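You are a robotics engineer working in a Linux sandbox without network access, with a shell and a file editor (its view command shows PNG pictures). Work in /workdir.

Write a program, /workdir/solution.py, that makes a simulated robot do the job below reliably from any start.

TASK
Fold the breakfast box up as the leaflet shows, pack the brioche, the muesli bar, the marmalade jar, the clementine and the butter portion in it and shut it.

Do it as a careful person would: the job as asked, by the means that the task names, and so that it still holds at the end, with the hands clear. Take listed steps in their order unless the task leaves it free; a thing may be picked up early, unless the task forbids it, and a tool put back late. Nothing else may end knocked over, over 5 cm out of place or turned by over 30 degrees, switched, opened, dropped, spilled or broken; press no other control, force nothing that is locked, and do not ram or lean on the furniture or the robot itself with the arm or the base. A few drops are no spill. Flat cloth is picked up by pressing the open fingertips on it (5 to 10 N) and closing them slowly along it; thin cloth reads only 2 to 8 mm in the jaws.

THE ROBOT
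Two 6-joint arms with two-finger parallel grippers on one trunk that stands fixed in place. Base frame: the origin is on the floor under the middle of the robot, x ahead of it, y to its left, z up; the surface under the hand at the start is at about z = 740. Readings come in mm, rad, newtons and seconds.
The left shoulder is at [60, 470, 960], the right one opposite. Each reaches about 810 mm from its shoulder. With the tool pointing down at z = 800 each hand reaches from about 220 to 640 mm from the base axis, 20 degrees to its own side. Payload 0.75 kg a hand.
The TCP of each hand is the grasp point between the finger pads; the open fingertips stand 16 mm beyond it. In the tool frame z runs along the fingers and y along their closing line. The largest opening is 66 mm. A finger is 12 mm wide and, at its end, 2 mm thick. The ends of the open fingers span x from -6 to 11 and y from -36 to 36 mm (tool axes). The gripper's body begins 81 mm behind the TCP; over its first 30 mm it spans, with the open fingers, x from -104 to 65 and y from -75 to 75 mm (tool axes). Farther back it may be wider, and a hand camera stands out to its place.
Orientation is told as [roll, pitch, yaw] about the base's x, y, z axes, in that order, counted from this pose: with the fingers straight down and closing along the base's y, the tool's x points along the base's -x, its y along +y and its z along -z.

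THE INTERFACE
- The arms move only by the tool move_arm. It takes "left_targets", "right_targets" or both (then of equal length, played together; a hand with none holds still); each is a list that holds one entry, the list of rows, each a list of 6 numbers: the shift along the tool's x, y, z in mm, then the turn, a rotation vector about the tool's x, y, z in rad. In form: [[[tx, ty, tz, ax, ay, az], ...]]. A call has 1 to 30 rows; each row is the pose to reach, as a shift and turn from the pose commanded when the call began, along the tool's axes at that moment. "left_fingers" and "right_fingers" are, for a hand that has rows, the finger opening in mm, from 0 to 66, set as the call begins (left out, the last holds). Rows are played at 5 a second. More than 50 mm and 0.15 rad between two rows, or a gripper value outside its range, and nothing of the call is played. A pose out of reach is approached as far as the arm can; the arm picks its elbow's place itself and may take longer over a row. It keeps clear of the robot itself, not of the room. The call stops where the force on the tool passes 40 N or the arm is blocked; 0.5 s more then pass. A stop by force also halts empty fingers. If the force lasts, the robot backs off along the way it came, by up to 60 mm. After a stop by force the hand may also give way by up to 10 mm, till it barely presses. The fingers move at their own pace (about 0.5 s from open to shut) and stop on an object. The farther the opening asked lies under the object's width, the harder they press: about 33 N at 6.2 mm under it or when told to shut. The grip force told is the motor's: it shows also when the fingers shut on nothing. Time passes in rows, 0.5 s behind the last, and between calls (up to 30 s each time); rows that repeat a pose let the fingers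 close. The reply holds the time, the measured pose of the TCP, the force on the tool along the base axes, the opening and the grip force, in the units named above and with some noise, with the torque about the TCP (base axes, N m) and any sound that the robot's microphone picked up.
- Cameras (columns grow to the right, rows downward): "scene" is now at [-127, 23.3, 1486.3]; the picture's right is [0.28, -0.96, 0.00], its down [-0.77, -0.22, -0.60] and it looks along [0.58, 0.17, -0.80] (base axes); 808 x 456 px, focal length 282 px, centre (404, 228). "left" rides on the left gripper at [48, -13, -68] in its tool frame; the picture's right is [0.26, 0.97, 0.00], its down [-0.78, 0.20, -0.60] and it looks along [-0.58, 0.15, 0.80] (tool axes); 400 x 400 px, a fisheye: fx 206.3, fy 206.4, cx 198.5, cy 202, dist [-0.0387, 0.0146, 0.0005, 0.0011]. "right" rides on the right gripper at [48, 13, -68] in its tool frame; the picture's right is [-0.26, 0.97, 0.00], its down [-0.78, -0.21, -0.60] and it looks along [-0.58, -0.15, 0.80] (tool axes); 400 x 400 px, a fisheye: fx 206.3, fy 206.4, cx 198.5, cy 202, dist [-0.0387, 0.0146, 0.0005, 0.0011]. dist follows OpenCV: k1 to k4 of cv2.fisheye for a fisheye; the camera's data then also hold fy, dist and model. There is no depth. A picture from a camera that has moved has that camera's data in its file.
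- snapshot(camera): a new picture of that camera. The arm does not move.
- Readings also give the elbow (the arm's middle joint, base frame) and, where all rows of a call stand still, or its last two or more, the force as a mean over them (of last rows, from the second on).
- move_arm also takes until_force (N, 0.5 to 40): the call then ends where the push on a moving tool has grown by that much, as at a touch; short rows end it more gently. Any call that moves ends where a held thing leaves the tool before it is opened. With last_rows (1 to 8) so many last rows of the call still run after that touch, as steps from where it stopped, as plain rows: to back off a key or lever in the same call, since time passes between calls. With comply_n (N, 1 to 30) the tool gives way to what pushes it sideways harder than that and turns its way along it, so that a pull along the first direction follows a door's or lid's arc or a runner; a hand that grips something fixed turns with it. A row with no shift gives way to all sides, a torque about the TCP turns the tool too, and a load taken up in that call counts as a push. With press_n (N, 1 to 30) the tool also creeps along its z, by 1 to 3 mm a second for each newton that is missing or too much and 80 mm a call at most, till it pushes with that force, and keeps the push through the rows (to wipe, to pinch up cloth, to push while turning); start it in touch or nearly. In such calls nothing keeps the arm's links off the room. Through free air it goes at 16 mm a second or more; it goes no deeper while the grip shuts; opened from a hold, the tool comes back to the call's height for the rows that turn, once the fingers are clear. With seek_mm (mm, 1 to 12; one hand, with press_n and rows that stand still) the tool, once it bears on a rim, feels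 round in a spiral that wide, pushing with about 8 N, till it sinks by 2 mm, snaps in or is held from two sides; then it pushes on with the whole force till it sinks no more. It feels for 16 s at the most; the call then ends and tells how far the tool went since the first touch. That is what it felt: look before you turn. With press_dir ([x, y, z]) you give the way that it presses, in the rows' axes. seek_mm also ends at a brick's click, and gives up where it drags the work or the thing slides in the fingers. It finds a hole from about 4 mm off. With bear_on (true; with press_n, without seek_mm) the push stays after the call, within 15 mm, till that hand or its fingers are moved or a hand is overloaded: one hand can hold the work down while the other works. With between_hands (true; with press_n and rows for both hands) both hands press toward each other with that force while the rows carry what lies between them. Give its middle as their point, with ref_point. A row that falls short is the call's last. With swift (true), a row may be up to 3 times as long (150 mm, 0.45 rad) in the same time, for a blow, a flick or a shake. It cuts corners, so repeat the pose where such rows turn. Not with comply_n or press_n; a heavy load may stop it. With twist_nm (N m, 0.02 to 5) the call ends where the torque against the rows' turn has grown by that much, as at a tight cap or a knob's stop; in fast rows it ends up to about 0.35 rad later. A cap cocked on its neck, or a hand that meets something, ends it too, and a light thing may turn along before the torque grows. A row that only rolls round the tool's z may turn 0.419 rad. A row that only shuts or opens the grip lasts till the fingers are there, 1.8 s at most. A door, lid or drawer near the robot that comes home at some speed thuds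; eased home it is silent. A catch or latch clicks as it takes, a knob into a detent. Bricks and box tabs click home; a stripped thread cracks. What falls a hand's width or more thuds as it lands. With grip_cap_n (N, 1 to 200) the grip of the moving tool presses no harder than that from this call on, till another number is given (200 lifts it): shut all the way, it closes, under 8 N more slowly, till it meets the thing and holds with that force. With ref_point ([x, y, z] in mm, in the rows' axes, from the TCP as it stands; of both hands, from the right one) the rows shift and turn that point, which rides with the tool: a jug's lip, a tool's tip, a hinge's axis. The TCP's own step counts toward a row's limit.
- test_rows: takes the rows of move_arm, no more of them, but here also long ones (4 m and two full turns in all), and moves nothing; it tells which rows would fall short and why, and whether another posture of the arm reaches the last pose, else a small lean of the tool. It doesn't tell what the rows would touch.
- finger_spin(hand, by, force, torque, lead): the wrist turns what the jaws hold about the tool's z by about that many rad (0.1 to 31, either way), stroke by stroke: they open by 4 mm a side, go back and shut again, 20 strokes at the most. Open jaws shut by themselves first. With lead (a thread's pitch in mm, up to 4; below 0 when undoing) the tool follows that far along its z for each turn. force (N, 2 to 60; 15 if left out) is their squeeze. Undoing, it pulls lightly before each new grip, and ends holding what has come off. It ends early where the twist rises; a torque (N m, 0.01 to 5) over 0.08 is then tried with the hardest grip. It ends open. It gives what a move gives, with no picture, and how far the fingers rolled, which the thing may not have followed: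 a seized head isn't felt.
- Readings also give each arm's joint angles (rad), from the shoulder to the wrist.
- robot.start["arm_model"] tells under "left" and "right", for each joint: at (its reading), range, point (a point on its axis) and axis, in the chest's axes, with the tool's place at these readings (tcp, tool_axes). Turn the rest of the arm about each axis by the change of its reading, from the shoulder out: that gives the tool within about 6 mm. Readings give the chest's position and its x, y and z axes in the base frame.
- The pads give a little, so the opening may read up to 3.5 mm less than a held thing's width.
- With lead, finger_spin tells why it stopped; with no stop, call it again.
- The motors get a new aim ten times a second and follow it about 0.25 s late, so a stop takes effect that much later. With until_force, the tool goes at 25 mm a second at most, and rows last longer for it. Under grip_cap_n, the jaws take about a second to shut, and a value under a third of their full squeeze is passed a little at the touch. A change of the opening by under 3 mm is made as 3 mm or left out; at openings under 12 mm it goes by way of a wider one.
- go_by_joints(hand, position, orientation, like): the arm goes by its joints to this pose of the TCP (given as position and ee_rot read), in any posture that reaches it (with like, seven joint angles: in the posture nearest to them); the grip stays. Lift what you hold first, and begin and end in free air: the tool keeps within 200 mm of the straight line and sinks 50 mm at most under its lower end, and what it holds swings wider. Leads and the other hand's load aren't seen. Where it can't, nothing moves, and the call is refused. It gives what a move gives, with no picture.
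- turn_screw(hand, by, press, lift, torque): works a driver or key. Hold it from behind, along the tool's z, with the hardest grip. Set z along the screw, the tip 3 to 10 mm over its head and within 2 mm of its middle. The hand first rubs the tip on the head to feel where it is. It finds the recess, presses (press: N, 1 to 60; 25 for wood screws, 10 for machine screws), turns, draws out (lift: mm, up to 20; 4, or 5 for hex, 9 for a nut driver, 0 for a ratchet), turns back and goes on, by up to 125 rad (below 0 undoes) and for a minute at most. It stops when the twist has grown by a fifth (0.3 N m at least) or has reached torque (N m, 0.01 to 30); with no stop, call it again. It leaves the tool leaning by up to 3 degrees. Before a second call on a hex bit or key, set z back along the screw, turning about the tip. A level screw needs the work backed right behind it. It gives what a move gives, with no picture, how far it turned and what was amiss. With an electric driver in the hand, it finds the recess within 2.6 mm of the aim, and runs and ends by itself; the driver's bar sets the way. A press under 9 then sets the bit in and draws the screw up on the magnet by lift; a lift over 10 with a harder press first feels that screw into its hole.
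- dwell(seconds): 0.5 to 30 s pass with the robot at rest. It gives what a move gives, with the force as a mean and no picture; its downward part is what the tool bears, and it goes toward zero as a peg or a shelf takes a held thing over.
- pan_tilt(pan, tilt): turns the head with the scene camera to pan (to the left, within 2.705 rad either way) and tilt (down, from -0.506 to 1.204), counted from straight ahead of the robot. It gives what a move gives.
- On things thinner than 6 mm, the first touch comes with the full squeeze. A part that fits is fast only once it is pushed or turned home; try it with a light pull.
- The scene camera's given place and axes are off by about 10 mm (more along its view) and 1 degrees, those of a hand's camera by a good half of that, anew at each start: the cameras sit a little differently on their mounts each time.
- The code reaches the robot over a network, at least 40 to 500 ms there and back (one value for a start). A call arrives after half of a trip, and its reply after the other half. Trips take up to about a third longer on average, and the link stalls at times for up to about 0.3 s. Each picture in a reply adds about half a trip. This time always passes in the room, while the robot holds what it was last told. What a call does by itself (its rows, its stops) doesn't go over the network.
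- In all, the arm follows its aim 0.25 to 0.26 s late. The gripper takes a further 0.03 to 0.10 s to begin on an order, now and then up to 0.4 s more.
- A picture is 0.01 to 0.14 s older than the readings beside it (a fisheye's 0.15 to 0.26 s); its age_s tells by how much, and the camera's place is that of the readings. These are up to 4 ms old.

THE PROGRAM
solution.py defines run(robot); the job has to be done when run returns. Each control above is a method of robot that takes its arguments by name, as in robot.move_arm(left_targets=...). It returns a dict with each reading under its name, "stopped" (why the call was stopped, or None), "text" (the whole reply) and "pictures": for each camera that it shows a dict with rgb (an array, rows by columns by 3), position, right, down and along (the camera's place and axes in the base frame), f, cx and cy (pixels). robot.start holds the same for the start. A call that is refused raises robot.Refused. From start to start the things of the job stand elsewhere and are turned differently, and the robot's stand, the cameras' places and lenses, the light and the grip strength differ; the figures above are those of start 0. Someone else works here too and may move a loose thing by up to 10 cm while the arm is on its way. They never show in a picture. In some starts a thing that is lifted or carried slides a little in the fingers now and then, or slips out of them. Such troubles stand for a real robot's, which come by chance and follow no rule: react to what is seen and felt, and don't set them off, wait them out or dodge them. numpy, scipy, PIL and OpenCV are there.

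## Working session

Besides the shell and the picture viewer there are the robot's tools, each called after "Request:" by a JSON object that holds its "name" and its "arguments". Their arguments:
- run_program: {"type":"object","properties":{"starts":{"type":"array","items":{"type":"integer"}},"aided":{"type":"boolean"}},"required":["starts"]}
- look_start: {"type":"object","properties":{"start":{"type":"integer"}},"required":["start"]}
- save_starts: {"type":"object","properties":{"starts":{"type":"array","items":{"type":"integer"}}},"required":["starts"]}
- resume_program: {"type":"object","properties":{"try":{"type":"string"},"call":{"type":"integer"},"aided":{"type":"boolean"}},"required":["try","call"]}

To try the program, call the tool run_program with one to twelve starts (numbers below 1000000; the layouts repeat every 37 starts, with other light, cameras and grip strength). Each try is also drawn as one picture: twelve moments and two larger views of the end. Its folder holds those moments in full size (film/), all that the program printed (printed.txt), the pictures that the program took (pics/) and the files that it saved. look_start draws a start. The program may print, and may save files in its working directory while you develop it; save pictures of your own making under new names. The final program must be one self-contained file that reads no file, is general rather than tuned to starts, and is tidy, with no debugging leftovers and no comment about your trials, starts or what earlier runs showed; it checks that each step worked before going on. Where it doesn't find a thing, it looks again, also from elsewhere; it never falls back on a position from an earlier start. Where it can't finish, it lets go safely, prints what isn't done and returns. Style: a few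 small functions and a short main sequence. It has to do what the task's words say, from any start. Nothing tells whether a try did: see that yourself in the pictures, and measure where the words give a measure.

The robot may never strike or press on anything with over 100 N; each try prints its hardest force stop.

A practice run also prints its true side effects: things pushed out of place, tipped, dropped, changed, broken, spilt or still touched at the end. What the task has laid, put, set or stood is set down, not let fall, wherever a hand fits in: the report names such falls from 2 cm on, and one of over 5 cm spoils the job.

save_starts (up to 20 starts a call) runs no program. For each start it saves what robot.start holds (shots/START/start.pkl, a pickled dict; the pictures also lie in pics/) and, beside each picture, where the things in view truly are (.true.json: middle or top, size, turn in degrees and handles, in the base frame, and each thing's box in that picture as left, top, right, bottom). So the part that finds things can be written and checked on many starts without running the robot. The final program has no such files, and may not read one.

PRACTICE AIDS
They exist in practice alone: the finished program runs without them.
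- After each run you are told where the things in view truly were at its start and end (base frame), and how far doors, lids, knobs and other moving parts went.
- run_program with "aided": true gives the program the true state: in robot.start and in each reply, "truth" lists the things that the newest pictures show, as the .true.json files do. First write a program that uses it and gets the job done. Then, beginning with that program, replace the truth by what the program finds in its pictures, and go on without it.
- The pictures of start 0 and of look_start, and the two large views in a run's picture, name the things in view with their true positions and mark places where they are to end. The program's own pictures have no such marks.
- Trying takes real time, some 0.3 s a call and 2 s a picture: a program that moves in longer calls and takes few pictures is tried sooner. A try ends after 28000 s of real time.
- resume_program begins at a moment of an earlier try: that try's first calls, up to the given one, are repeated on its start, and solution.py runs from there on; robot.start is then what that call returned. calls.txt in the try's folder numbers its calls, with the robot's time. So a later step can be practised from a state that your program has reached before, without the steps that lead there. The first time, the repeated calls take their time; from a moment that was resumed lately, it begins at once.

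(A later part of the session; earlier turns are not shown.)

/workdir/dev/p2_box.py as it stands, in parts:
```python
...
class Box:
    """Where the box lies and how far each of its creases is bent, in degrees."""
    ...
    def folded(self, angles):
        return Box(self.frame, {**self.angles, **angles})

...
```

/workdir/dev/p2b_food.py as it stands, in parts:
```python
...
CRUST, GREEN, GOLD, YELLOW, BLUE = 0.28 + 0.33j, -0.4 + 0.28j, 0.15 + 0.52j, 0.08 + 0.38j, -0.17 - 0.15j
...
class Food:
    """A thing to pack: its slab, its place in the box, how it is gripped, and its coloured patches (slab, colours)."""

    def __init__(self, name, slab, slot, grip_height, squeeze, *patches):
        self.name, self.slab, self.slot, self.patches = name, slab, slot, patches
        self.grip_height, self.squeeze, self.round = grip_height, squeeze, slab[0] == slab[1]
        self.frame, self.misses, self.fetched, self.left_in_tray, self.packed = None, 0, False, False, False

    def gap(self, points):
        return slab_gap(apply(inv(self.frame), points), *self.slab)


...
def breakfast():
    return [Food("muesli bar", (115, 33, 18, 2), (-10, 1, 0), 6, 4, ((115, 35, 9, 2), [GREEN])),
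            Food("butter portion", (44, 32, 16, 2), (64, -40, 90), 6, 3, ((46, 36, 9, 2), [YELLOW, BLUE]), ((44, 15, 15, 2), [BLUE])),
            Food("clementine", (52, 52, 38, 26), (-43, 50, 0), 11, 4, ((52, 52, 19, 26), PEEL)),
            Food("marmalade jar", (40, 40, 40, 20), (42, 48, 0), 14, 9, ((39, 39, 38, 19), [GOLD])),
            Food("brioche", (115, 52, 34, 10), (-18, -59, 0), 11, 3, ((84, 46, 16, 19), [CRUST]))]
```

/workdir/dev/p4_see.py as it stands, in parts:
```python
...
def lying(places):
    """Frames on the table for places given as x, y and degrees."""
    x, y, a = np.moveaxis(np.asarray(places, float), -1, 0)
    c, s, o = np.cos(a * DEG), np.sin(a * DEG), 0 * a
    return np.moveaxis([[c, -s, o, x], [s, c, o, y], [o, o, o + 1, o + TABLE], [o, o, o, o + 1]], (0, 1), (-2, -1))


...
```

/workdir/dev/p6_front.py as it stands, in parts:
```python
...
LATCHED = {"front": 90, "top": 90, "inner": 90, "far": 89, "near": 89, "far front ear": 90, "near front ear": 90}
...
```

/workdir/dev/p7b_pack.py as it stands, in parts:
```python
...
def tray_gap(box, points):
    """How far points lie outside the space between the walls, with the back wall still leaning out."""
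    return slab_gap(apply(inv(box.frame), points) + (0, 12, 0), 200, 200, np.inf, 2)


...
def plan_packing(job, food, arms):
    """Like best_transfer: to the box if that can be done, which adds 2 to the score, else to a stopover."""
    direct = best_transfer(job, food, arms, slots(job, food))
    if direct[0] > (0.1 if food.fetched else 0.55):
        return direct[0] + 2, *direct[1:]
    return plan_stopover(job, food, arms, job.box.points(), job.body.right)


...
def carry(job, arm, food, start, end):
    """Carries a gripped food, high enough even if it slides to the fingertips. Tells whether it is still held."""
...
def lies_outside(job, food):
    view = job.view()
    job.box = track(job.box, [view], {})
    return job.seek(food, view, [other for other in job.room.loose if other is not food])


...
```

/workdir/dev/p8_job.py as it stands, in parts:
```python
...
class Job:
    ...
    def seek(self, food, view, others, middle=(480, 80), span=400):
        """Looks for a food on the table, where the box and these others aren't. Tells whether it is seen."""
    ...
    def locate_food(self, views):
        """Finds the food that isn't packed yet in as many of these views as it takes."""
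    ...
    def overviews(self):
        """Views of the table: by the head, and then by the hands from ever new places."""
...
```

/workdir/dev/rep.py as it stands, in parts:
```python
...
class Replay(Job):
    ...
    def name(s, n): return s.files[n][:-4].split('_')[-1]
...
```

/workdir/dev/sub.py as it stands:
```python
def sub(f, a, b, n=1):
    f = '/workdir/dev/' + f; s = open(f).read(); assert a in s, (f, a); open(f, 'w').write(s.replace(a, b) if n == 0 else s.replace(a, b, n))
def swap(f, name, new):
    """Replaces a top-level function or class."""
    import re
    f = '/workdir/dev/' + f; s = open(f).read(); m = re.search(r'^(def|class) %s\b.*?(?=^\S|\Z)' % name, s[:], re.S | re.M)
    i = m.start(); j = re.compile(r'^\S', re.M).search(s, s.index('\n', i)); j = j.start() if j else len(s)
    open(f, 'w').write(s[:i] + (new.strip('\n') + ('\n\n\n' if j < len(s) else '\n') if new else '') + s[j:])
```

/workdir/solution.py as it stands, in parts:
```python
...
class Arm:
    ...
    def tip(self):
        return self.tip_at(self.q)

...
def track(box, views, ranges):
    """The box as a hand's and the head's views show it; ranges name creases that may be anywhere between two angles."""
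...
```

```bash
cd /workdir && grep -H "brio S 0\.[5-7]" runs/1[0-2][0-9]_*/log.txt | head -40; sed -n 130,200p dev/p7b_pack.py; sed -n 30,60p dev/p8_job.py
```

```text
runs/104_start4/log.txt:  food 36 brio S 0.54 [-6.6  3.7 11. ]
runs/111_start16/log.txt:  food 36 brio S 0.66 [ 572.7 -462.   -79.4]
runs/111_start16/log.txt:  food 37 brio S 0.67 [ 576.1 -463.   -79. ]
runs/111_start16/log.txt:  food 74 brio S 0.73 [ 579.  -461.6  -84.9]
runs/111_start16/log.txt:  food 174 brio S 0.65 [ 576.1 -463.   -79.7]
runs/111_start16/log.txt:  food 259 brio S 0.65 [ 576.1 -462.5  -79. ]
runs/111_start16/log.txt:  food 338 brio S 0.65 [ 599.6 -559.9  -77.7]
runs/111_start16/log.txt:  food 443 brio S 0.65 [ 599.6 -559.9  -77.7]
runs/111_start16/log.txt:  food 499 brio S 0.68 [ 599.6 -559.9  -77. ]
runs/111_start16/log.txt:  food 513 brio S 0.67 [ 599.6 -559.4  -76.2]
runs/111_start16/log.txt:  food 529 brio S 0.66 [ 599.6 -559.9  -77.7]
runs/111_start16/log.txt:  food 546 brio S 0.64 [ 599.6 -559.4  -77. ]
runs/111_start16/log.txt:  food 560 brio S 0.64 [ 599.6 -559.9  -77.7]
runs/111_start16/log.txt:  food 576 brio S 0.63 [ 599.6 -559.4  -77.7]
runs/111_start16/log.txt:  food 590 brio S 0.64 [ 599.6 -559.9  -77.7]
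runs/111_start16/log.txt:  food 607 brio S 0.62 [ 599.6 -559.4  -77.7]
runs/111_start16/log.txt:  food 612 brio S 0.63 [ 599.6 -559.9  -77.7]
runs/111_start16/log.txt:  food 617 brio S 0.63 [ 599.1 -560.9  -83.6]
runs/111_start16/log.txt:  food 622 brio S 0.64 [ 599.1 -560.9  -83.6]
runs/111_start16/log.txt:  food 627 brio S 0.64 [ 599.6 -559.9  -77.7]
runs/111_start16/log.txt:  food 632 brio S 0.63 [ 598.6 -561.3  -83.6]
runs/111_start16/log.txt:  food 637 brio S 0.63 [ 599.1 -560.4  -84.4]
runs/111_start16/log.txt:  food 642 brio S 0.64 [ 599.6 -559.9  -77.7]
runs/111_start16/log.txt:  food 647 brio S 0.64 [ 599.6 -559.9  -77.7]
runs/111_start16/log.txt:  food 652 brio S 0.63 [ 599.6 -559.9  -77.7]
runs/111_start16/log.txt:  food 657 brio S 0.63 [ 599.6 -559.9  -77.7]
runs/111_start16/log.txt:  food 662 brio S 0.64 [ 599.1 -560.9  -83.6]
runs/111_start16/log.txt:  food 667 brio S 0.64 [ 599.6 -559.9  -77.7]
runs/111_start16/log.txt:  food 672 brio S 0.64 [ 599.6 -559.4  -77. ]
runs/111_start16/log.txt:  food 677 brio S 0.64 [ 599.6 -559.9  -77.7]
runs/111_start16/log.txt:  food 682 brio S 0.63 [ 599.6 -559.4  -76.2]
runs/111_start16/log.txt:  food 687 brio S 0.63 [ 600.1 -559.4  -71.8]
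runs/111_start16/log.txt:  food 692 brio S 0.63 [ 599.1 -559.9  -78.4]
runs/111_start9/log.txt:  food 37 brio S 0.68 [ -2.   -1.2 -10.2]
runs/111_start9/log.txt:  food 63 brio S 0.67 [ -2.   -1.2 -10.2]
runs/111_start9/log.txt:  food 133 brio S 0.67 [ -2.   -1.2 -10.2]
runs/119_start28/log.txt:  food 671 brio S 0.66 [-4.  -1.8 14.7]
runs/119_start35/log.txt:  food 627 brio S 0.51 [-12.2   0.6 -16. ]
runs/122_start37/log.txt:  food 37 brio S 0.58 [ -2.1  -0.2 -10.4]
runs/122_start37/log.txt:  food 38 brio S 0.57 [ -5.    0.9 -10.4]
    """Takes a food to where the planner wants it. Gives the plan's score, or 0 if the food didn't get there."""
    body = job.body
    if not close_in(job, food, arm, planner):
        return 0
    score, _, hand, width, target = planner(job, food, [arm]); print(food.name, arm.name, '%.2f' % score, place_of(food.frame).round(), place_of(target).round(), 'tilt %.0f' % (np.arccos(-hand[2, 2]) / DEG))
    if score < 0.05:
        return 0
    start, end = food.frame @ hand, target @ hand
    body.swing(arm, [arm.joints_for(raised(start, 70))], min(66, width + 18))
    body.move(arm, [raised(start, 12), start], 6)
    body.grip(arm, 0, food.squeeze, 10); fp(job, 'grip', arm, food)
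    arrived = arm.opening > width - 18 and carry(job, arm, food, start, raised(end @ inv(start) @ arm.tip, 1.5))
    if arrived:
        food.frame = target
    food.left_in_tray = tray_gap(job.box, arm.tip[:3, 3]) < 15
    fp(job, 'set', arm, food)
    body.withdraw(arm, [arm.aim] * 3 + [raised(arm.aim, 80)], 8, min(66, arm.opening + 10))
    return score * arrived


def clear_way(job, taken):
    """Sets aside the food that lies where the box or the hands are about to go, at these points."""
    body, planner = job.body, partial(plan_stopover, taken=taken, onward=job.body.left)
    for _ in range(8):
        foods = [food for food in job.room.loose if nearest([food], taken).min() < 8]
        plans = {food: planner(job, food, body.arms) for food in foods}
        food = max(plans, key=lambda food: plans[food][0], default=None)
        if food is None or plans[food][0] < 0.1:
            return
        arm = plans[food][1]
        body.retire(body.left if arm is body.right else body.right)
        transfer(job, food, arm, planner)
        body.retire(arm)
        job.locate_food([job.view()])


def plan_corners(box):
    return np.array([box.frame @ pose((x, y, 10), rz(45 * DEG) @ DOWN) for x, y in ((60, -50), (60, 50), (-40, 50), (-60, 190))])


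def lies_outside(job, food):
    view = job.view()
    job.box = track(job.box, [view], {})
    return job.seek(food, view, [other for other in job.room.loose if other is not food])


def pack(job):
    body = job.body
    place_box(job, [(body.right, plan_corners)], FRONT_HANDLES)
    body.retire(body.right)
    for _ in range(24):
        job.box = track(job.box, [job.view()], {})
        plans = {food: plan_packing(job, food, body.arms) for food in job.locate_food(job.overviews())}
        for food in job.room.loose:
            food.packed = food.left_in_tray and food not in plans
        if not plans:
            break
        food = max(plans, key=lambda food: plans[food][0] - food.misses - tray_gap(job.box, food.frame[:3, 3]) / 1000)
        score, arm, *_ = plans[food]
        if score < 0.1:
            swivel(job, food)
        else:
            score = transfer(job, food, arm, plan_packing)
            body.retire(arm)
            food.fetched, food.packed = food.fetched or score > 0, score > 2 and not lies_outside(job, food)
        food.misses += score < 0.1
    if job.room.loose:
        raise Trouble("not packed: " + ", ".join(food.name for food in job.room.loose))
        self.box = track(self.box, views, ranges)
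        seen, missed = support(self.box, views)
        return missed.sum() < 0.85 * seen.sum()

    def seek(self, food, view, others, middle=(480, 80), span=400):
        """Looks for a food on the table, where the box and these others aren't. Tells whether it is seen."""
        def vacant(points):
            (x, y, _), eye = apply(inv(self.room.table), points).T, view.frame[:3, 3]
            around = (points + grid((-15, 15), (-15, 15), [food.slab[2] / 2])[:, None]).reshape(-1, 3)
            card = np.sort(first_hit(self.box.frames(), eye, around).reshape(4, -1), 0)[1]
            in_sight = np.isinf(card) & (self.room.gap(np.linspace(points, eye, 16)).min(0) > 0)
            return in_sight & (x > 0) & (x < TABLE_SIZE[0]) & (y < TABLE_SIZE[1]) & (nearest(others, points) > 8)
        frame, clearness = find_food(food, view, vacant, middle, span); dbg_food(self, food, view, frame, clearness)
        seen = clearness > (0.38 if food.left_in_tray else 0.28)
        if seen:
            food.frame = frame
        return seen

    def locate_food(self, views):
        """Finds the food that isn't packed yet in as many of these views as it takes."""
        found = []
        for view in views:
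            for food in self.room.loose:
                if food not in found and self.seek(food, view, found):
                    found.append(food)
            if len(found) == len(self.room.loose):
                break
        return found

    def overviews(self):
        """Views of the table: by the head, and then by the hands from ever new places."""
```

```bash
cd /workdir && cat > /tmp/st2.py <<'E'
run = os.environ['RUN']; place, ns = eval(os.environ['ARG'])
SHAPE = dict(LATCHED, back=29, **{"far back ear":86,"near back ear":86,"far wing":89,"near wing":89,"flap":79})
r = Replay(run)
_ff = find_food; res = []
def find_food(*a):
    o = _ff(*a); res.append(o); return o
r.box = Box(lying(place)).folded(SHAPE)
for n in ns:
    v = r.v(n); found = []; s = ''
    for f in r.room.food:
        if r.seek(f, v, found): found.append(f)
        s += f' {f.name[:4]} {res[-1][0][:2,3].round()} {res[-1][1]:.2f} |'
    print(run, n, s)
E
RUN=128_start102 ARG='(423,-184,0),(556,566,596,627,640,644,648,652,656,660,664,797,801,805,809,813,817,821,825,829,833)' python dev/rep.py /tmp/st2.py & RUN=128_start110 ARG='(438,-161,6.7),(615,619,623,627,631,635,701,705,709,713,717,722,1006,1011)' python dev/rep.py /tmp/st2.py > /tmp/b.txt; wait; cat /tmp/b.txt
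```

```text
128_start102 556  mues [450. 253.] 0.35 | butt [532. 219.] 0.71 | clem [557. 102.] 0.16 | marm [505. 202.] 0.42 | brio [565.  96.] 0.18 |
128_start102 566  mues [446. 234.] 0.55 | butt [534. 220.] 0.71 | clem [544.  89.] 0.75 | marm [545. 187.] 0.32 | brio [312. 264.] 0.67 |
128_start102 596  mues [441. 208.] 0.42 | butt [536. 210.] 0.33 | clem [300. 277.] 0.14 | marm [484. 228.] 0.31 | brio [311. 264.] 0.59 |
128_start102 627  mues [448. 230.] 0.57 | butt [534. 217.] 0.70 | clem [511. 201.] 0.01 | marm [574. 370.] 0.03 | brio [381. 395.] 0.10 |
128_start102 640  mues [446. 234.] 0.49 | butt [324.  42.] 0.75 | clem [310.  69.] 0.02 | marm [305.  75.] 0.24 | brio [207. 109.] 0.19 |
128_start102 644  mues [445. 237.] 0.53 | butt [323.  41.] 0.83 | clem [316.  73.] 0.02 | marm [323.  84.] 0.15 | brio [ 704. -272.] 0.15 |
128_start102 648  mues [441. 211.] 0.42 | butt [322.  43.] 0.73 | clem [311.  68.] 0.03 | marm [318.  68.] 0.30 | brio [209.  17.] 0.11 |
128_start102 652  mues [455. 167.] 0.04 | butt [324.  43.] 0.82 | clem [304.  70.] 0.02 | marm [298.  67.] 0.12 | brio [207. 152.] 0.17 |
128_start102 656  mues [446. 234.] 0.48 | butt [321.  42.] 0.30 | clem [530. -90.] 0.00 | marm [ 698. -227.] 0.05 | brio [202. 342.] 0.15 |
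128_start102 660  mues [302.  26.] 0.00 | butt [321.  41.] 0.61 | clem [324.  15.] 0.03 | marm [314.   4.] 0.43 | brio [ 217. -315.] 0.20 |
128_start102 664  mues [443. 167.] 0.16 | butt [324.  47.] 0.77 | clem [333.  22.] 0.02 | marm [333.  24.] 0.24 | brio [203. 291.] 0.15 |
128_start102 797  mues [ 303. -210.] 0.00 | butt [  58. -342.] 0.00 | clem [  58. -342.] 0.00 | marm [207. 127.] 0.03 | brio [207. 101.] 0.22 |
128_start102 801  mues [902. 188.] 0.00 | butt [ 608. -193.] 0.04 | clem [  58. -342.] 0.00 | marm [ 702. -229.] 0.04 | brio [ 704. -272.] 0.15 |
128_start102 805  mues [902. 193.] 0.00 | butt [  58. -342.] 0.00 | clem [ 552. -115.] 0.00 | marm [217.  66.] 0.01 | brio [209.  35.] 0.15 |
128_start102 809  mues [ 309. -313.] 0.00 | butt [  58. -342.] 0.00 | clem [  58. -342.] 0.00 | marm [ 687. -221.] 0.09 | brio [ 574. -123.] 0.23 |
128_start102 813  mues [ 296. -332.] 0.00 | butt [214. 223.] 0.09 | clem [  58. -342.] 0.00 | marm [206. 341.] 0.02 | brio [202. 341.] 0.16 |
128_start102 817  mues [ 546. -316.] 0.00 | butt [  58. -342.] 0.00 | clem [338. -67.] 0.02 | marm [ 701. -279.] 0.17 | brio [ 217. -311.] 0.20 |
128_start102 821  mues [ 572. -313.] 0.00 | butt [  58. -342.] 0.00 | clem [  58. -342.] 0.00 | marm [ 699. -235.] 0.02 | brio [ 548. -301.] 0.31 |
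128_start102 825  mues [ 568. -326.] 0.00 | butt [ 697. -153.] 0.00 | clem [ 704. -283.] 0.02 | marm [ 691. -267.] 0.09 | brio [ 705. -292.] 0.19 |
128_start102 829  mues [902. 369.] 0.00 | butt [248. 155.] 0.15 | clem [529. -66.] 0.03 | marm [221. -37.] 0.00 | brio [316. -64.] 0.31 |
128_start102 833  mues [523. -72.] 0.00 | butt [  58. -342.] 0.00 | clem [315. -81.] 0.01 | marm [221. 166.] 0.01 | brio [205. 205.] 0.15 |
128_start110 615  mues [329.  21.] 0.40 | butt [258. -32.] 0.01 | clem [298.  81.] 0.68 | marm [545.  89.] 0.88 | brio [336. 143.] 0.62 |
128_start110 619  mues [326.  19.] 0.52 | butt [ 674. -250.] 0.03 | clem [301.  80.] 0.65 | marm [546.  89.] 0.91 | brio [337. 140.] 0.50 |
128_start110 623  mues [325.  17.] 0.50 | butt [762. 158.] 0.19 | clem [300.  80.] 0.60 | marm [ 616. -117.] 0.80 | brio [337. 139.] 0.62 |
128_start110 627  mues [328.  21.] 0.44 | butt [750. 154.] 0.06 | clem [298.  81.] 0.65 | marm [ 625. -142.] 0.77 | brio [334. 141.] 0.64 |
128_start110 631  mues [325.  17.] 0.47 | butt [ 682. -173.] 0.26 | clem [306.  83.] 0.44 | marm [545.  86.] 0.85 | brio [337. 144.] 0.60 |
128_start110 635  mues [324.  18.] 0.57 | butt [ 681. -178.] 0.55 | clem [296.  78.] 0.64 | marm [544.  85.] 0.82 | brio [332. 142.] 0.69 |
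128_start110 701  mues [ 675. -185.] 0.00 | butt [245. -58.] 0.03 | clem [557.  83.] 0.30 | marm [ 638. -136.] 0.63 | brio [336. 142.] 0.62 |
128_start110 705  mues [ 680. -157.] 0.00 | butt [ 653. -225.] 0.04 | clem [556.  80.] 0.25 | marm [546.  89.] 0.91 | brio [337. 140.] 0.54 |
128_start110 709  mues [594.  76.] 0.00 | butt [748. 159.] 0.20 | clem [554.  82.] 0.24 | marm [ 615. -117.] 0.80 | brio [337. 139.] 0.60 |
128_start110 713  mues [ 679. -191.] 0.00 | butt [753. 154.] 0.06 | clem [324. 139.] 0.34 | marm [ 626. -143.] 0.77 | brio [557.  86.] 0.34 |
128_start110 717  mues [ 687. -185.] 0.00 | butt [ 682. -173.] 0.29 | clem [320. 141.] 0.24 | marm [543.  85.] 0.79 | brio [337. 140.] 0.60 |
128_start110 722  mues [361. 172.] 0.00 | butt [265. -20.] 0.00 | clem [345. 146.] 0.06 | marm [324. 158.] 0.06 | brio [334. 143.] 0.53 |
128_start110 1006  mues [311.  55.] 0.00 | butt [308.  56.] 0.74 | clem [297.  78.] 0.04 | marm [294.  80.] 0.44 | brio [410. 188.] 0.09 |
128_start110 1011  mues [282.  32.] 0.00 | butt [304.  53.] 0.64 | clem [296.  79.] 0.03 | marm [296.  77.] 0.19 | brio [ 233. -153.] 0.29 |
```

```bash
cd /workdir/dev && cat p2b_food.py | sed -n 14,45p && python - <<'E'
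from sub import sub
sub('p2b_food.py','''    """A thing to pack: its slab, its place in the box, how it is gripped, and its coloured patches (slab, colours)."""

    def __init__(self, name, slab, slot, grip_height, squeeze, *patches):
        self.name, self.slab, self.slot, self.patches = name, slab, slot, patches
''','''    """A thing to pack: its slab, its place in the box, how it is gripped, how clearly it has to show from afar,
    and its coloured patches (slab, colours)."""

    def __init__(self, name, slab, slot, grip_height, squeeze, clearness, *patches):
        self.name, self.slab, self.slot, self.clearness, self.patches = name, slab, slot, clearness, patches
''')
sub('p2b_food.py','self.frame, self.misses, self.fetched, self.left_in_tray, self.packed = None, 0, False, False, False','self.frame, self.misses, self.fetched, self.packed = None, 0, False, False')
sub('p2b_food.py','(-10, 1, 0), 6, 4, ','(-10, 1, 0), 6, 4, 0.28, ')
sub('p2b_food.py','(64, -40, 90), 6, 3, ((46, 36, 9, 2), [YELLOW, BLUE]), ((44','(64, -40, 90), 6, 3, 0.28, ((46, 36, 9, 2), [YELLOW, BLUE]),\n                 ((44')
sub('p2b_food.py','(-43, 50, 0), 11, 4, ','(-43, 50, 0), 11, 4, 0.38, ')
sub('p2b_food.py','(42, 48, 0), 14, 9, ','(42, 48, 0), 14, 9, 0.5, ')
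sub('p2b_food.py','(-18, -59, 0), 11, 3, ','(-18, -59, 0), 11, 3, 0.42, ')
sub('p8_job.py','seen = clearness > (0.38 if food.left_in_tray else 0.28)','seen = clearness > (food.clearness if view.distant else 0.28)')
sub('p8_job.py','''    def locate_food(self, views):
        """Finds the food that isn't packed yet in as many of these views as it takes."""
        found = []
        for view in views:
            for food in self.room.loose:
                if food not in found and self.seek(food, view, found):
                    found.append(food)
            if len(found) == len(self.room.loose):
''','''    def locate_food(self, views, foods=None):
        """Finds these foods, or those that aren't packed yet, on the table in as many of these views as it takes."""
        foods, found = foods or self.room.loose, []
        for view in views:
            for food in foods:
                if food not in found and self.seek(food, view, found):
                    found.append(food)
            if len(found) == len(foods):
''')
sub('p7b_pack.py','''        return 0
    score, _, hand, width, target = planner''','''        return 0
    food.packed = False
    score, _, hand, width, target = planner''')
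sub('p7b_pack.py','''    arrived = arm.opening > width - 18 and carry(''','''    gripped = arm.opening > width - 18
    arrived = gripped and carry(''')
sub('p7b_pack.py','food.left_in_tray = tray_gap(job.box, arm.tip[:3, 3]) < 15','food.packed = gripped and tray_gap(job.box, arm.tip[:3, 3]) < 15')
sub('p7b_pack.py','''def lies_outside(job, food):
    view = job.view()
    job.box = track(job.box, [view], {})
    return job.seek(food, view, [other for other in job.room.loose if other is not food])
''','''def food_outside(job):
    """The food that is seen outside the tray. Once all has been let go over the tray, each is looked for again."""
    view = job.view()
    job.box = track(job.box, [view], {})
    return job.locate_food(job.overviews()) if job.room.loose else job.locate_food([view], job.room.food)
''')
sub('p7b_pack.py','''        job.box = track(job.box, [job.view()], {})
        plans = {food: plan_packing(job, food, body.arms) for food in job.locate_food(job.overviews())}
        for food in job.room.loose:
            food.packed = food.left_in_tray and food not in plans
''','''        plans = {food: plan_packing(job, food, body.arms) for food in food_outside(job)}
''')
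sub('p7b_pack.py','''            food.fetched, food.packed = food.fetched or score > 0, score > 2 and not lies_outside(job, food)
''','''            food.fetched = food.fetched or score > 0
''')
E
cd .. && ./final && grep -n "left_in_tray\|lies_outside" solution.py; sed -n '/^def transfer/,/^# ----.*the job/p' solution.py; python -m pyflakes solution.py 2>&1 | head
```

```text
class Food:
    """A thing to pack: its slab, its place in the box, how it is gripped, and its coloured patches (slab, colours)."""

    def __init__(self, name, slab, slot, grip_height, squeeze, *patches):
        self.name, self.slab, self.slot, self.patches = name, slab, slot, patches
        self.grip_height, self.squeeze, self.round = grip_height, squeeze, slab[0] == slab[1]
        self.frame, self.misses, self.fetched, self.left_in_tray, self.packed = None, 0, False, False, False

    def gap(self, points):
        return slab_gap(apply(inv(self.frame), points), *self.slab)


def nearest(foods, points):
    """How far points lie from the nearest of these foods that has been seen."""
    return np.min([np.full(points.shape[:-1], 500)] + [food.gap(points) for food in foods if food.frame is not None], 0)


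def breakfast():
    return [Food("muesli bar", (115, 33, 18, 2), (-10, 1, 0), 6, 4, ((115, 35, 9, 2), [GREEN])),
            Food("butter portion", (44, 32, 16, 2), (64, -40, 90), 6, 3, ((46, 36, 9, 2), [YELLOW, BLUE]), ((44, 15, 15, 2), [BLUE])),
            Food("clementine", (52, 52, 38, 26), (-43, 50, 0), 11, 4, ((52, 52, 19, 26), PEEL)),
            Food("marmalade jar", (40, 40, 40, 20), (42, 48, 0), 14, 9, ((39, 39, 38, 19), [GOLD])),
            Food("brioche", (115, 52, 34, 10), (-18, -59, 0), 11, 3, ((84, 46, 16, 19), [CRUST]))]
def transfer(job, food, arm, planner):
    """Takes a food to where the planner wants it. Gives the plan's score, or 0 if the food didn't get there."""
    body = job.body
    if not close_in(job, food, arm, planner):
        return 0
    food.packed = False
    score, _, hand, width, target = planner(job, food, [arm])
    if score < 0.05:
        return 0
    start, end = food.frame @ hand, target @ hand
    body.swing(arm, [arm.joints_for(raised(start, 70))], min(66, width + 18))
    body.move(arm, [raised(start, 12), start], 6)
    body.grip(arm, 0, food.squeeze, 10)
    gripped = arm.opening > width - 18
    arrived = gripped and carry(job, arm, food, start, raised(end @ inv(start) @ arm.tip, 1.5))
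    if arrived:
        food.frame = target
    food.packed = gripped and tray_gap(job.box, arm.tip[:3, 3]) < 15
    body.withdraw(arm, [arm.aim] * 3 + [raised(arm.aim, 80)], 8, min(66, arm.opening + 10))
    return score * arrived


def clear_way(job, taken):
    """Sets aside the food that lies where the box or the hands are about to go, at these points."""
    body, planner = job.body, partial(plan_stopover, taken=taken, onward=job.body.left)
    for _ in range(8):
        foods = [food for food in job.room.loose if nearest([food], taken).min() < 8]
        plans = {food: planner(job, food, body.arms) for food in foods}
        food = max(plans, key=lambda food: plans[food][0], default=None)
        if food is None or plans[food][0] < 0.1:
            return
        arm = plans[food][1]
        body.retire(body.left if arm is body.right else body.right)
        transfer(job, food, arm, planner)
        body.retire(arm)
        job.locate_food([job.view()])


def plan_corners(box):
    return np.array([box.frame @ pose((x, y, 10), rz(45 * DEG) @ DOWN) for x, y in ((60, -50), (60, 50), (-40, 50), (-60, 190))])


def food_outside(job):
    """The food that is seen outside the tray. Once all has been let go over the tray, each is looked for again."""
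    view = job.view()
    job.box = track(job.box, [view], {})
    return job.locate_food(job.overviews()) if job.room.loose else job.locate_food([view], job.room.food)


def pack(job):
    body = job.body
    place_box(job, [(body.right, plan_corners)], FRONT_HANDLES)
    body.retire(body.right)
    for _ in range(24):
        plans = {food: plan_packing(job, food, body.arms) for food in food_outside(job)}
        if not plans:
            break
        food = max(plans, key=lambda food: plans[food][0] - food.misses - tray_gap(job.box, food.frame[:3, 3]) / 1000)
        score, arm, *_ = plans[food]
        if score < 0.1:
            swivel(job, food)
        else:
            score = transfer(job, food, arm, plan_packing)
            body.retire(arm)
            food.fetched = food.fetched or score > 0
        food.misses += score < 0.1
    if job.room.loose:
        raise Trouble("not packed: " + ", ".join(food.name for food in job.room.loose))


# ---------------------------------------------------------------- the job
python3.13: No module named pyflakes
```

Request:
{"name": "run_program", "arguments": {"starts": [139,147,112,113,114,115,116,117,118,119,120,121]}}

```text
start 139: the program ran to its end; ended at 1661 s after 677 calls; force stops 2, the hardest at 40 N; side effects: none; picture: runs/129_start139/film.png
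truly, at the start (base frame, mm): breakfast box middle [388.0, -158.0, 741.0], turned 161.0 degrees; brioche middle [304.0, 268.0, 757.0], turned -50.0 degrees; breakfast box inside top [387.0, -159.0, 743.0], turned 161.0 degrees; muesli bar middle [440.0, 236.0, 749.0], turned -99.0 degrees; marmalade jar middle [461.0, 119.0, 760.0], turned -98.0 degrees; clementine middle [536.0, 92.0, 759.0], turned -161.0 degrees; butter portion middle [527.0, 223.0, 748.0], turned 130.0 degrees; breakfast box right side middle [264.0, -116.0, 741.0], turned to 0.0 degrees (shut 90.0, open 0.0); breakfast box right front ear middle [303.0, 0.0, 741.0], turned to -0.0 degrees (shut 90.0, open 0.0); breakfast box front wall middle [428.0, -38.0, 741.0], turned to -0.0 degrees (shut 90.0, open 0.0); breakfast box right back ear middle [225.0, -232.0, 741.0], turned to 0.0 degrees (shut 90.0, open 0.0); breakfast box back wall middle [348.0, -277.0, 741.0], turned to -0.0 degrees (shut 90.0, open 0.0); breakfast box wall top middle [438.0, -8.0, 741.0], turned to -0.0 degrees (shut 90.0, open 0.0); breakfast box inner wall middle [448.0, 23.0, 741.0], turned to -0.0 degrees (shut 90.0, open 0.0); breakfast box left side middle [512.0, -199.0, 741.0], turned to 0.0 degrees (shut 90.0, open 0.0); breakfast box left front ear middle [550.0, -83.0, 741.0], turned to -0.0 degrees (shut 90.0, open 0.0)
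truly, at the end (base frame, mm): breakfast box middle [450.0, -143.0, 741.0], turned -173.0 degrees; breakfast box inside top [450.0, -145.0, 743.0], turned -173.0 degrees; breakfast box right back ear middle [390.0, -245.0, 771.0], turned to 89.5 degrees (shut 90.0, open 0.0); breakfast box back wall middle [462.0, -240.0, 771.0], turned to 87.9 degrees (shut 90.0, open 0.0); breakfast box left back ear middle [533.0, -227.0, 771.0], turned to 89.5 degrees (shut 90.0, open 0.0); name card middle [406.0, 637.0, 766.0], turned -89.0 degrees; breakfast box lid middle [451.0, -150.0, 797.0], turned to 93.8 degrees (shut 90.0, open 0.0); name card middle [358.0, 636.0, 766.0], turned -89.0 degrees; card holder middle [382.0, 637.0, 748.0], turned -89.0 degrees; breakfast box right lid wing middle [355.0, -159.0, 774.0], turned to 90.4 degrees (shut 90.0, open 0.0); breakfast box right side middle [349.0, -155.0, 771.0], turned to 89.6 degrees (shut 90.0, open 0.0); hopper lid middle [521.0, 657.0, 756.0], turned -89.0 degrees; breakfast box left lid wing middle [547.0, -136.0, 774.0], turned to 89.5 degrees (shut 90.0, open 0.0); breakfast box left side middle [551.0, -131.0, 771.0], turned to 89.6 degrees (shut 90.0, open 0.0)
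truly, parts that move: breakfast box right side turns from 90 (shut) to 0 (open) degrees: 0 at the start, -0.1 to 145.6 on the way, 89.6 at the end; breakfast box right front ear turns from 90 (shut) to 0 (open) degrees: -0 at the start, -23 to 150 on the way, 89.6 at the end; breakfast box front wall turns from 90 (shut) to 0 (open) degrees: -0 at the start, -2.9 to 91.5 on the way, 89.6 at the end; breakfast box right back ear turns from 90 (shut) to 0 (open) degrees: 0 at the start, -21.9 to 149.7 on the way, 89.5 at the end; breakfast box back wall turns from 90 (shut) to 0 (open) degrees: -0 at the start, -2.5 to 89.7 on the way, 87.9 at the end; breakfast box wall top turns from 90 (shut) to 0 (open) degrees: -0 at the start, -0.1 to 92.6 on the way, 79.6 at the end; breakfast box inner wall turns from 90 (shut) to 0 (open) degrees: -0 at the start, -0 to 122.1 on the way, 99.6 at the end; breakfast box left side turns from 90 (shut) to 0 (open) degrees: 0 at the start, -0.1 to 145.9 on the way, 89.6 at the end
The box is folded, packed and shut.

start 147: the program ran to its end; ended at 2491 s after 936 calls; force stops 1, the hardest at 40 N; side effects: none; picture: runs/129_start147/film.png
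truly, at the start (base frame, mm): breakfast box middle [425.0, -339.0, 741.0], turned 177.0 degrees; brioche middle [343.0, -73.0, 757.0], turned 143.0 degrees; breakfast box inside top [425.0, -340.0, 743.0], turned 177.0 degrees; muesli bar middle [612.0, -90.0, 749.0], turned -174.0 degrees; marmalade jar middle [545.0, 87.0, 760.0], turned 75.0 degrees; clementine middle [475.0, -1.0, 759.0], turned -134.0 degrees; butter portion middle [685.0, -175.0, 748.0], turned 64.0 degrees; breakfast box right side middle [295.0, -332.0, 741.0], turned to 0.0 degrees (shut 90.0, open 0.0); breakfast box front wall middle [432.0, -213.0, 741.0], turned to -0.0 degrees (shut 90.0, open 0.0); breakfast box right front ear middle [301.0, -210.0, 741.0], turned to -0.0 degrees (shut 90.0, open 0.0); breakfast box wall top middle [433.0, -181.0, 741.0], turned to -0.0 degrees (shut 90.0, open 0.0); breakfast box inner wall middle [435.0, -149.0, 741.0], turned to -0.0 degrees (shut 90.0, open 0.0); breakfast box right back ear middle [289.0, -454.0, 741.0], turned to 0.0 degrees (shut 90.0, open 0.0); breakfast box back wall middle [419.0, -464.0, 741.0], turned to -0.0 degrees (shut 90.0, open 0.0); breakfast box left side middle [556.0, -346.0, 741.0], turned to 0.0 degrees (shut 90.0, open 0.0); breakfast box left front ear middle [562.0, -223.0, 741.0], turned to -0.0 degrees (shut 90.0, open 0.0)
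truly, at the end (base frame, mm): breakfast box middle [454.0, -188.0, 741.0], turned -172.0 degrees; brioche middle [446.0, -249.0, 760.0], turned 7.0 degrees; breakfast box inside top [455.0, -190.0, 743.0], turned -172.0 degrees; name card middle [432.0, 398.0, 766.0], turned -93.0 degrees; name card middle [480.0, 396.0, 766.0], turned -93.0 degrees; card holder middle [456.0, 397.0, 748.0], turned -93.0 degrees; breakfast box right back ear middle [395.0, -290.0, 771.0], turned to 89.5 degrees (shut 90.0, open 0.0); breakfast box back wall middle [467.0, -285.0, 771.0], turned to 87.9 degrees (shut 90.0, open 0.0); cereal chute middle [510.0, 564.0, 782.0], turned -93.0 degrees; paddle wheel middle [411.0, 570.0, 760.0], turned -93.0 degrees; breakfast box left back ear middle [538.0, -271.0, 771.0], turned to 89.5 degrees (shut 90.0, open 0.0); breakfast box lid middle [455.0, -195.0, 797.0], turned to 93.9 degrees (shut 90.0, open 0.0); cereal hopper middle [619.0, 538.0, 789.0], turned -93.0 degrees; hopper lid middle [596.0, 406.0, 756.0], turned -93.0 degrees; breakfast box right lid wing middle [358.0, -205.0, 773.0], turned to 88.3 degrees (shut 90.0, open 0.0); breakfast box right side middle [354.0, -202.0, 771.0], turned to 89.6 degrees (shut 90.0, open 0.0)
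truly, parts that move: breakfast box right side turns from 90 (shut) to 0 (open) degrees: 0 at the start, -0.4 to 145.6 on the way, 89.6 at the end; breakfast box front wall turns from 90 (shut) to 0 (open) degrees: -0 at the start, -2.1 to 91.2 on the way, 89.6 at the end; breakfast box right front ear turns from 90 (shut) to 0 (open) degrees: -0 at the start, -21.5 to 150.2 on the way, 89.6 at the end; breakfast box wall top turns from 90 (shut) to 0 (open) degrees: -0 at the start, -0.1 to 93.6 on the way, 81.3 at the end; breakfast box inner wall turns from 90 (shut) to 0 (open) degrees: -0 at the start, -0 to 122.1 on the way, 97.9 at the end; breakfast box right back ear turns from 90 (shut) to 0 (open) degrees: 0 at the start, -23.1 to 149.5 on the way, 89.5 at the end; breakfast box back wall turns from 90 (shut) to 0 (open) degrees: -0 at the start, -2.5 to 87.9 on the way, 87.9 at the end; breakfast box left side turns from 90 (shut) to 0 (open) degrees: 0 at the start, -0.1 to 146.1 on the way, 89.6 at the end
The box is folded, packed and shut.

start 112: the program ran to its end; ended at 1969 s after 734 calls; force stops 0; side effects: bb bar was dropped, not set down; muesli bar was let fall 7 cm into its place; picture: runs/129_start112/film.png
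truly, at the start (base frame, mm): breakfast box middle [452.0, -145.0, 741.0], turned 169.0 degrees; brioche middle [305.0, 127.0, 757.0], turned -62.0 degrees; breakfast box inside top [451.0, -147.0, 743.0], turned 169.0 degrees; muesli bar middle [440.0, 258.0, 749.0], turned -86.0 degrees; marmalade jar middle [509.0, 284.0, 760.0], turned 15.0 degrees; clementine middle [574.0, 181.0, 759.0], turned 60.0 degrees; butter portion middle [498.0, 153.0, 748.0], turned 16.0 degrees; breakfast box right side middle [323.0, -120.0, 741.0], turned to 0.0 degrees (shut 90.0, open 0.0); breakfast box right front ear middle [347.0, 0.0, 741.0], turned to -0.0 degrees (shut 90.0, open 0.0); breakfast box front wall middle [476.0, -22.0, 741.0], turned to -0.0 degrees (shut 90.0, open 0.0); breakfast box right back ear middle [300.0, -240.0, 741.0], turned to 0.0 degrees (shut 90.0, open 0.0); breakfast box wall top middle [482.0, 10.0, 741.0], turned to -0.0 degrees (shut 90.0, open 0.0); breakfast box inner wall middle [488.0, 41.0, 741.0], turned to -0.0 degrees (shut 90.0, open 0.0); breakfast box back wall middle [427.0, -269.0, 741.0], turned to -0.0 degrees (shut 90.0, open 0.0); breakfast box left side middle [580.0, -171.0, 741.0], turned to 0.0 degrees (shut 90.0, open 0.0); breakfast box left front ear middle [603.0, -50.0, 741.0], turned to -0.0 degrees (shut 90.0, open 0.0)
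truly, at the end (base frame, mm): breakfast box inside top [439.0, -162.0, 743.0], turned -174.0 degrees; breakfast box back wall middle [450.0, -258.0, 771.0], turned to 87.9 degrees (shut 90.0, open 0.0); breakfast box right back ear middle [377.0, -262.0, 771.0], turned to 89.5 degrees (shut 90.0, open 0.0); breakfast box left back ear middle [521.0, -246.0, 771.0], turned to 89.5 degrees (shut 90.0, open 0.0); breakfast box lid middle [440.0, -168.0, 797.0], turned to 93.9 degrees (shut 90.0, open 0.0); name card middle [364.0, 627.0, 766.0], turned -84.0 degrees; name card middle [316.0, 621.0, 766.0], turned -84.0 degrees; breakfast box right lid wing middle [342.0, -176.0, 773.0], turned to 88.3 degrees (shut 90.0, open 0.0); card holder middle [340.0, 624.0, 748.0], turned -84.0 degrees; breakfast box right side middle [338.0, -172.0, 771.0], turned to 89.7 degrees (shut 90.0, open 0.0); hopper lid middle [477.0, 656.0, 756.0], turned -84.0 degrees; breakfast box left lid wing middle [536.0, -154.0, 773.0], turned to 88.6 degrees (shut 90.0, open 0.0); breakfast box left side middle [540.0, -149.0, 771.0], turned to 89.7 degrees (shut 90.0, open 0.0); breakfast box wall top middle [428.0, -68.0, 800.0], turned to 81.8 degrees (shut 90.0, open 0.0)
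truly, parts that move: breakfast box right side turns from 90 (shut) to 0 (open) degrees: 0 at the start, -1.5 to 146.3 on the way, 89.7 at the end; breakfast box right front ear turns from 90 (shut) to 0 (open) degrees: -0 at the start, -24.5 to 149.5 on the way, 89.6 at the end; breakfast box front wall turns from 90 (shut) to 0 (open) degrees: -0 at the start, -2.5 to 91.2 on the way, 89.6 at the end; breakfast box right back ear turns from 90 (shut) to 0 (open) degrees: 0 at the start, -23.6 to 149.8 on the way, 89.5 at the end; breakfast box wall top turns from 90 (shut) to 0 (open) degrees: -0 at the start, -1 to 94.1 on the way, 81.8 at the end; breakfast box inner wall turns from 90 (shut) to 0 (open) degrees: -0 at the start, -0.8 to 120.3 on the way, 97.4 at the end; breakfast box back wall turns from 90 (shut) to 0 (open) degrees: -0 at the start, -0.8 to 89 on the way, 87.9 at the end; breakfast box left side turns from 90 (shut) to 0 (open) degrees: 0 at the start, -0.9 to 145 on the way, 89.7 at the end
The box is folded, packed and shut.

start 113: the program ran to its end; ended at 1629 s after 646 calls; force stops 0; side effects: none; picture: runs/129_start113/film.png
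truly, at the start (base frame, mm): breakfast box middle [338.0, -170.0, 741.0], turned -179.0 degrees; brioche middle [429.0, 167.0, 757.0], turned 120.0 degrees; breakfast box inside top [338.0, -171.0, 743.0], turned -179.0 degrees; muesli bar middle [643.0, 125.0, 749.0], turned 101.0 degrees; marmalade jar middle [527.0, 84.0, 760.0], turned -26.0 degrees; clementine middle [575.0, -78.0, 759.0], turned 104.0 degrees; butter portion middle [275.0, 125.0, 748.0], turned -152.0 degrees; breakfast box inner wall middle [334.0, 20.0, 741.0], turned to -0.0 degrees (shut 90.0, open 0.0); breakfast box wall top middle [335.0, -11.0, 741.0], turned to -0.0 degrees (shut 90.0, open 0.0); breakfast box front wall middle [335.0, -44.0, 741.0], turned to -0.0 degrees (shut 90.0, open 0.0); breakfast box right front ear middle [205.0, -50.0, 741.0], turned to -0.0 degrees (shut 90.0, open 0.0); breakfast box left front ear middle [466.0, -44.0, 741.0], turned to -0.0 degrees (shut 90.0, open 0.0); breakfast box right side middle [208.0, -173.0, 741.0], turned to 0.0 degrees (shut 90.0, open 0.0); breakfast box left side middle [469.0, -166.0, 741.0], turned to 0.0 degrees (shut 90.0, open 0.0); breakfast box right back ear middle [211.0, -295.0, 741.0], turned to 0.0 degrees (shut 90.0, open 0.0); breakfast box back wall middle [341.0, -295.0, 741.0], turned to -0.0 degrees (shut 90.0, open 0.0)
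truly, at the end (base frame, mm): brioche middle [376.0, -234.0, 760.0], turned 1.0 degrees; breakfast box inside top [390.0, -176.0, 743.0], turned -180.0 degrees; breakfast box back wall middle [390.0, -272.0, 771.0], turned to 87.9 degrees (shut 90.0, open 0.0); breakfast box left back ear middle [463.0, -267.0, 771.0], turned to 89.5 degrees (shut 90.0, open 0.0); name card middle [414.0, 578.0, 766.0], turned -94.0 degrees; name card middle [462.0, 575.0, 766.0], turned -94.0 degrees; breakfast box right back ear middle [318.0, -268.0, 771.0], turned to 89.5 degrees (shut 90.0, open 0.0); breakfast box lid middle [390.0, -181.0, 798.0], turned to 93.1 degrees (shut 90.0, open 0.0); card holder middle [438.0, 577.0, 748.0], turned -94.0 degrees; breakfast box left lid wing middle [487.0, -177.0, 775.0], turned to 88.3 degrees (shut 90.0, open 0.0); breakfast box left side middle [491.0, -173.0, 771.0], turned to 89.6 degrees (shut 90.0, open 0.0); hopper lid middle [578.0, 583.0, 756.0], turned -94.0 degrees; breakfast box right lid wing middle [293.0, -179.0, 775.0], turned to 90.4 degrees (shut 90.0, open 0.0); breakfast box right side middle [288.0, -175.0, 771.0], turned to 89.7 degrees (shut 90.0, open 0.0); breakfast box wall top middle [389.0, -81.0, 800.0], turned to 82.5 degrees (shut 90.0, open 0.0)
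truly, parts that move: breakfast box inner wall turns from 90 (shut) to 0 (open) degrees: -0 at the start, -2.2 to 121.8 on the way, 96.7 at the end; breakfast box wall top turns from 90 (shut) to 0 (open) degrees: -0 at the start, -2.4 to 94.8 on the way, 82.5 at the end; breakfast box front wall turns from 90 (shut) to 0 (open) degrees: -0 at the start, -2.9 to 91.1 on the way, 89.6 at the end; breakfast box right front ear turns from 90 (shut) to 0 (open) degrees: -0 at the start, -21.6 to 149.4 on the way, 89.6 at the end; breakfast box left front ear turns from 90 (shut) to 0 (open) degrees: -0 at the start, -21.3 to 148.8 on the way, 89.6 at the end; breakfast box right side turns from 90 (shut) to 0 (open) degrees: 0 at the start, -0.1 to 145.6 on the way, 89.7 at the end; breakfast box left side turns from 90 (shut) to 0 (open) degrees: 0 at the start, -0.1 to 145.6 on the way, 89.6 at the end; breakfast box right back ear turns from 90 (shut) to 0 (open) degrees: 0 at the start, -23.4 to 150.1 on the way, 89.5 at the end
The box is folded, packed and shut.

start 114: the program ran to its end; ended at 2024 s after 681 calls; force stops 0; side effects: none; picture: runs/129_start114/film.png
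truly, at the start (base frame, mm): breakfast box middle [427.0, -372.0, 741.0], turned 145.0 degrees; brioche middle [413.0, 128.0, 757.0], turned 63.0 degrees; breakfast box inside top [426.0, -373.0, 743.0], turned 145.0 degrees; muesli bar middle [468.0, -38.0, 749.0], turned 115.0 degrees; marmalade jar middle [576.0, 115.0, 760.0], turned 137.0 degrees; clementine middle [365.0, -37.0, 759.0], turned -173.0 degrees; butter portion middle [580.0, -35.0, 748.0], turned -107.0 degrees; breakfast box right front ear middle [391.0, -197.0, 741.0], turned to -0.0 degrees (shut 90.0, open 0.0); breakfast box right side middle [320.0, -297.0, 741.0], turned to 0.0 degrees (shut 90.0, open 0.0); breakfast box front wall middle [500.0, -269.0, 741.0], turned to -0.0 degrees (shut 90.0, open 0.0); breakfast box right back ear middle [250.0, -397.0, 741.0], turned to 0.0 degrees (shut 90.0, open 0.0); breakfast box wall top middle [518.0, -243.0, 741.0], turned to -0.0 degrees (shut 90.0, open 0.0); breakfast box inner wall middle [537.0, -217.0, 741.0], turned to -0.0 degrees (shut 90.0, open 0.0); breakfast box back wall middle [355.0, -475.0, 741.0], turned to -0.0 degrees (shut 90.0, open 0.0)
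truly, at the end (base frame, mm): breakfast box middle [454.0, -204.0, 741.0], turned -180.0 degrees; brioche middle [439.0, -259.0, 760.0], turned 0.0 degrees; breakfast box inside top [454.0, -206.0, 743.0], turned -180.0 degrees; muesli bar middle [445.0, -201.0, 752.0], turned 178.0 degrees; marmalade jar middle [500.0, -145.0, 763.0], turned -86.0 degrees; clementine middle [414.0, -152.0, 762.0], turned 95.0 degrees; butter portion middle [516.0, -242.0, 751.0], turned -90.0 degrees; breakfast box back wall middle [454.0, -302.0, 771.0], turned to 87.9 degrees (shut 90.0, open 0.0); breakfast box right back ear middle [382.0, -297.0, 771.0], turned to 89.5 degrees (shut 90.0, open 0.0); name card middle [433.0, 541.0, 766.0], turned -91.0 degrees; name card middle [385.0, 542.0, 766.0], turned -91.0 degrees; breakfast box left back ear middle [526.0, -297.0, 771.0], turned to 89.5 degrees (shut 90.0, open 0.0); breakfast box lid middle [454.0, -211.0, 796.0], turned to 93.9 degrees (shut 90.0, open 0.0); card holder middle [409.0, 541.0, 748.0], turned -91.0 degrees; breakfast box right lid wing middle [356.0, -208.0, 773.0], turned to 88.3 degrees (shut 90.0, open 0.0); hopper lid middle [550.0, 556.0, 756.0], turned -91.0 degrees
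truly, parts that move: breakfast box right front ear turns from 90 (shut) to 0 (open) degrees: -0 at the start, -24.8 to 150.9 on the way, 89.6 at the end; breakfast box right side turns from 90 (shut) to 0 (open) degrees: 0 at the start, 0 to 146.3 on the way, 89.7 at the end; breakfast box front wall turns from 90 (shut) to 0 (open) degrees: -0 at the start, -2.4 to 91 on the way, 89.6 at the end; breakfast box right back ear turns from 90 (shut) to 0 (open) degrees: 0 at the start, -23.9 to 149.1 on the way, 89.5 at the end; breakfast box wall top turns from 90 (shut) to 0 (open) degrees: -0 at the start, -0.1 to 94.3 on the way, 83.2 at the end; breakfast box inner wall turns from 90 (shut) to 0 (open) degrees: -0 at the start, -0 to 114.5 on the way, 96 at the end; breakfast box back wall turns from 90 (shut) to 0 (open) degrees: -0 at the start, -1.7 to 87.9 on the way, 87.9 at the end; breakfast box left side turns from 90 (shut) to 0 (open) degrees: 0 at the start, -0.4 to 147.1 on the way, 89.7 at the end
The box is folded, packed and shut.

start 115: the program ran to its end; ended at 1826 s after 717 calls; force stops 1, the hardest at 40 N; side effects: none; picture: runs/129_start115/film.png
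truly, at the start (base frame, mm): breakfast box middle [487.0, -150.0, 741.0], turned -169.0 degrees; brioche middle [332.0, 200.0, 757.0], turned 72.0 degrees; breakfast box inside top [487.0, -152.0, 743.0], turned -169.0 degrees; muesli bar middle [428.0, 296.0, 749.0], turned -106.0 degrees; marmalade jar middle [603.0, 285.0, 760.0], turned 122.0 degrees; clementine middle [690.0, 212.0, 759.0], turned 112.0 degrees; butter portion middle [554.0, 146.0, 748.0], turned -4.0 degrees; breakfast box right front ear middle [335.0, -55.0, 741.0], turned to -0.0 degrees (shut 90.0, open 0.0); breakfast box front wall middle [463.0, -27.0, 741.0], turned to -0.0 degrees (shut 90.0, open 0.0); breakfast box wall top middle [456.0, 5.0, 741.0], turned to -0.0 degrees (shut 90.0, open 0.0); breakfast box inner wall middle [450.0, 36.0, 741.0], turned to -0.0 degrees (shut 90.0, open 0.0); breakfast box right side middle [359.0, -175.0, 741.0], turned to 0.0 degrees (shut 90.0, open 0.0); breakfast box left front ear middle [591.0, -5.0, 741.0], turned to -0.0 degrees (shut 90.0, open 0.0); breakfast box right back ear middle [382.0, -295.0, 741.0], turned to 0.0 degrees (shut 90.0, open 0.0); breakfast box left side middle [615.0, -125.0, 741.0], turned to 0.0 degrees (shut 90.0, open 0.0); breakfast box back wall middle [511.0, -273.0, 741.0], turned to -0.0 degrees (shut 90.0, open 0.0)
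truly, at the end (base frame, mm): breakfast box middle [427.0, -166.0, 741.0], turned -173.0 degrees; brioche middle [416.0, -224.0, 760.0], turned 7.0 degrees; breakfast box inside top [427.0, -167.0, 743.0], turned -173.0 degrees; muesli bar middle [412.0, -166.0, 752.0], turned 6.0 degrees; marmalade jar middle [464.0, -112.0, 763.0], turned -20.0 degrees; clementine middle [377.0, -116.0, 762.0], turned -150.0 degrees; butter portion middle [493.0, -197.0, 751.0], turned -83.0 degrees; breakfast box back wall middle [439.0, -263.0, 771.0], turned to 87.7 degrees (shut 90.0, open 0.0); breakfast box right back ear middle [367.0, -267.0, 771.0], turned to 89.5 degrees (shut 90.0, open 0.0); breakfast box left back ear middle [510.0, -250.0, 771.0], turned to 89.5 degrees (shut 90.0, open 0.0); breakfast box lid middle [428.0, -173.0, 801.0], turned to 91.1 degrees (shut 90.0, open 0.0); name card middle [426.0, 632.0, 766.0], turned -89.0 degrees; name card middle [378.0, 631.0, 766.0], turned -89.0 degrees; breakfast box right lid wing middle [331.0, -181.0, 778.0], turned to 88.8 degrees (shut 90.0, open 0.0); card holder middle [402.0, 631.0, 748.0], turned -89.0 degrees; breakfast box right side middle [326.0, -178.0, 771.0], turned to 89.7 degrees (shut 90.0, open 0.0)
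truly, parts that move: breakfast box right front ear turns from 90 (shut) to 0 (open) degrees: -0 at the start, -21.3 to 149.7 on the way, 89.6 at the end; breakfast box front wall turns from 90 (shut) to 0 (open) degrees: -0 at the start, -2.5 to 91.2 on the way, 89.6 at the end; breakfast box wall top turns from 90 (shut) to 0 (open) degrees: -0 at the start, -0.8 to 94 on the way, 81.2 at the end; breakfast box inner wall turns from 90 (shut) to 0 (open) degrees: -0 at the start, -0.6 to 119.2 on the way, 98 at the end; breakfast box right side turns from 90 (shut) to 0 (open) degrees: 0 at the start, -0.2 to 144.6 on the way, 89.7 at the end; breakfast box left front ear turns from 90 (shut) to 0 (open) degrees: -0 at the start, -22.7 to 147.7 on the way, 89.6 at the end; breakfast box right back ear turns from 90 (shut) to 0 (open) degrees: 0 at the start, -19.3 to 149.4 on the way, 89.5 at the end; breakfast box left side turns from 90 (shut) to 0 (open) degrees: 0 at the start, -0.7 to 146.1 on the way, 89.7 at the end
The box is folded, packed and shut.

start 116: the program ran to its end; ended at 1727 s after 696 calls; force stops 2, the hardest at 40 N; side effects: none; picture: runs/129_start116/film.png
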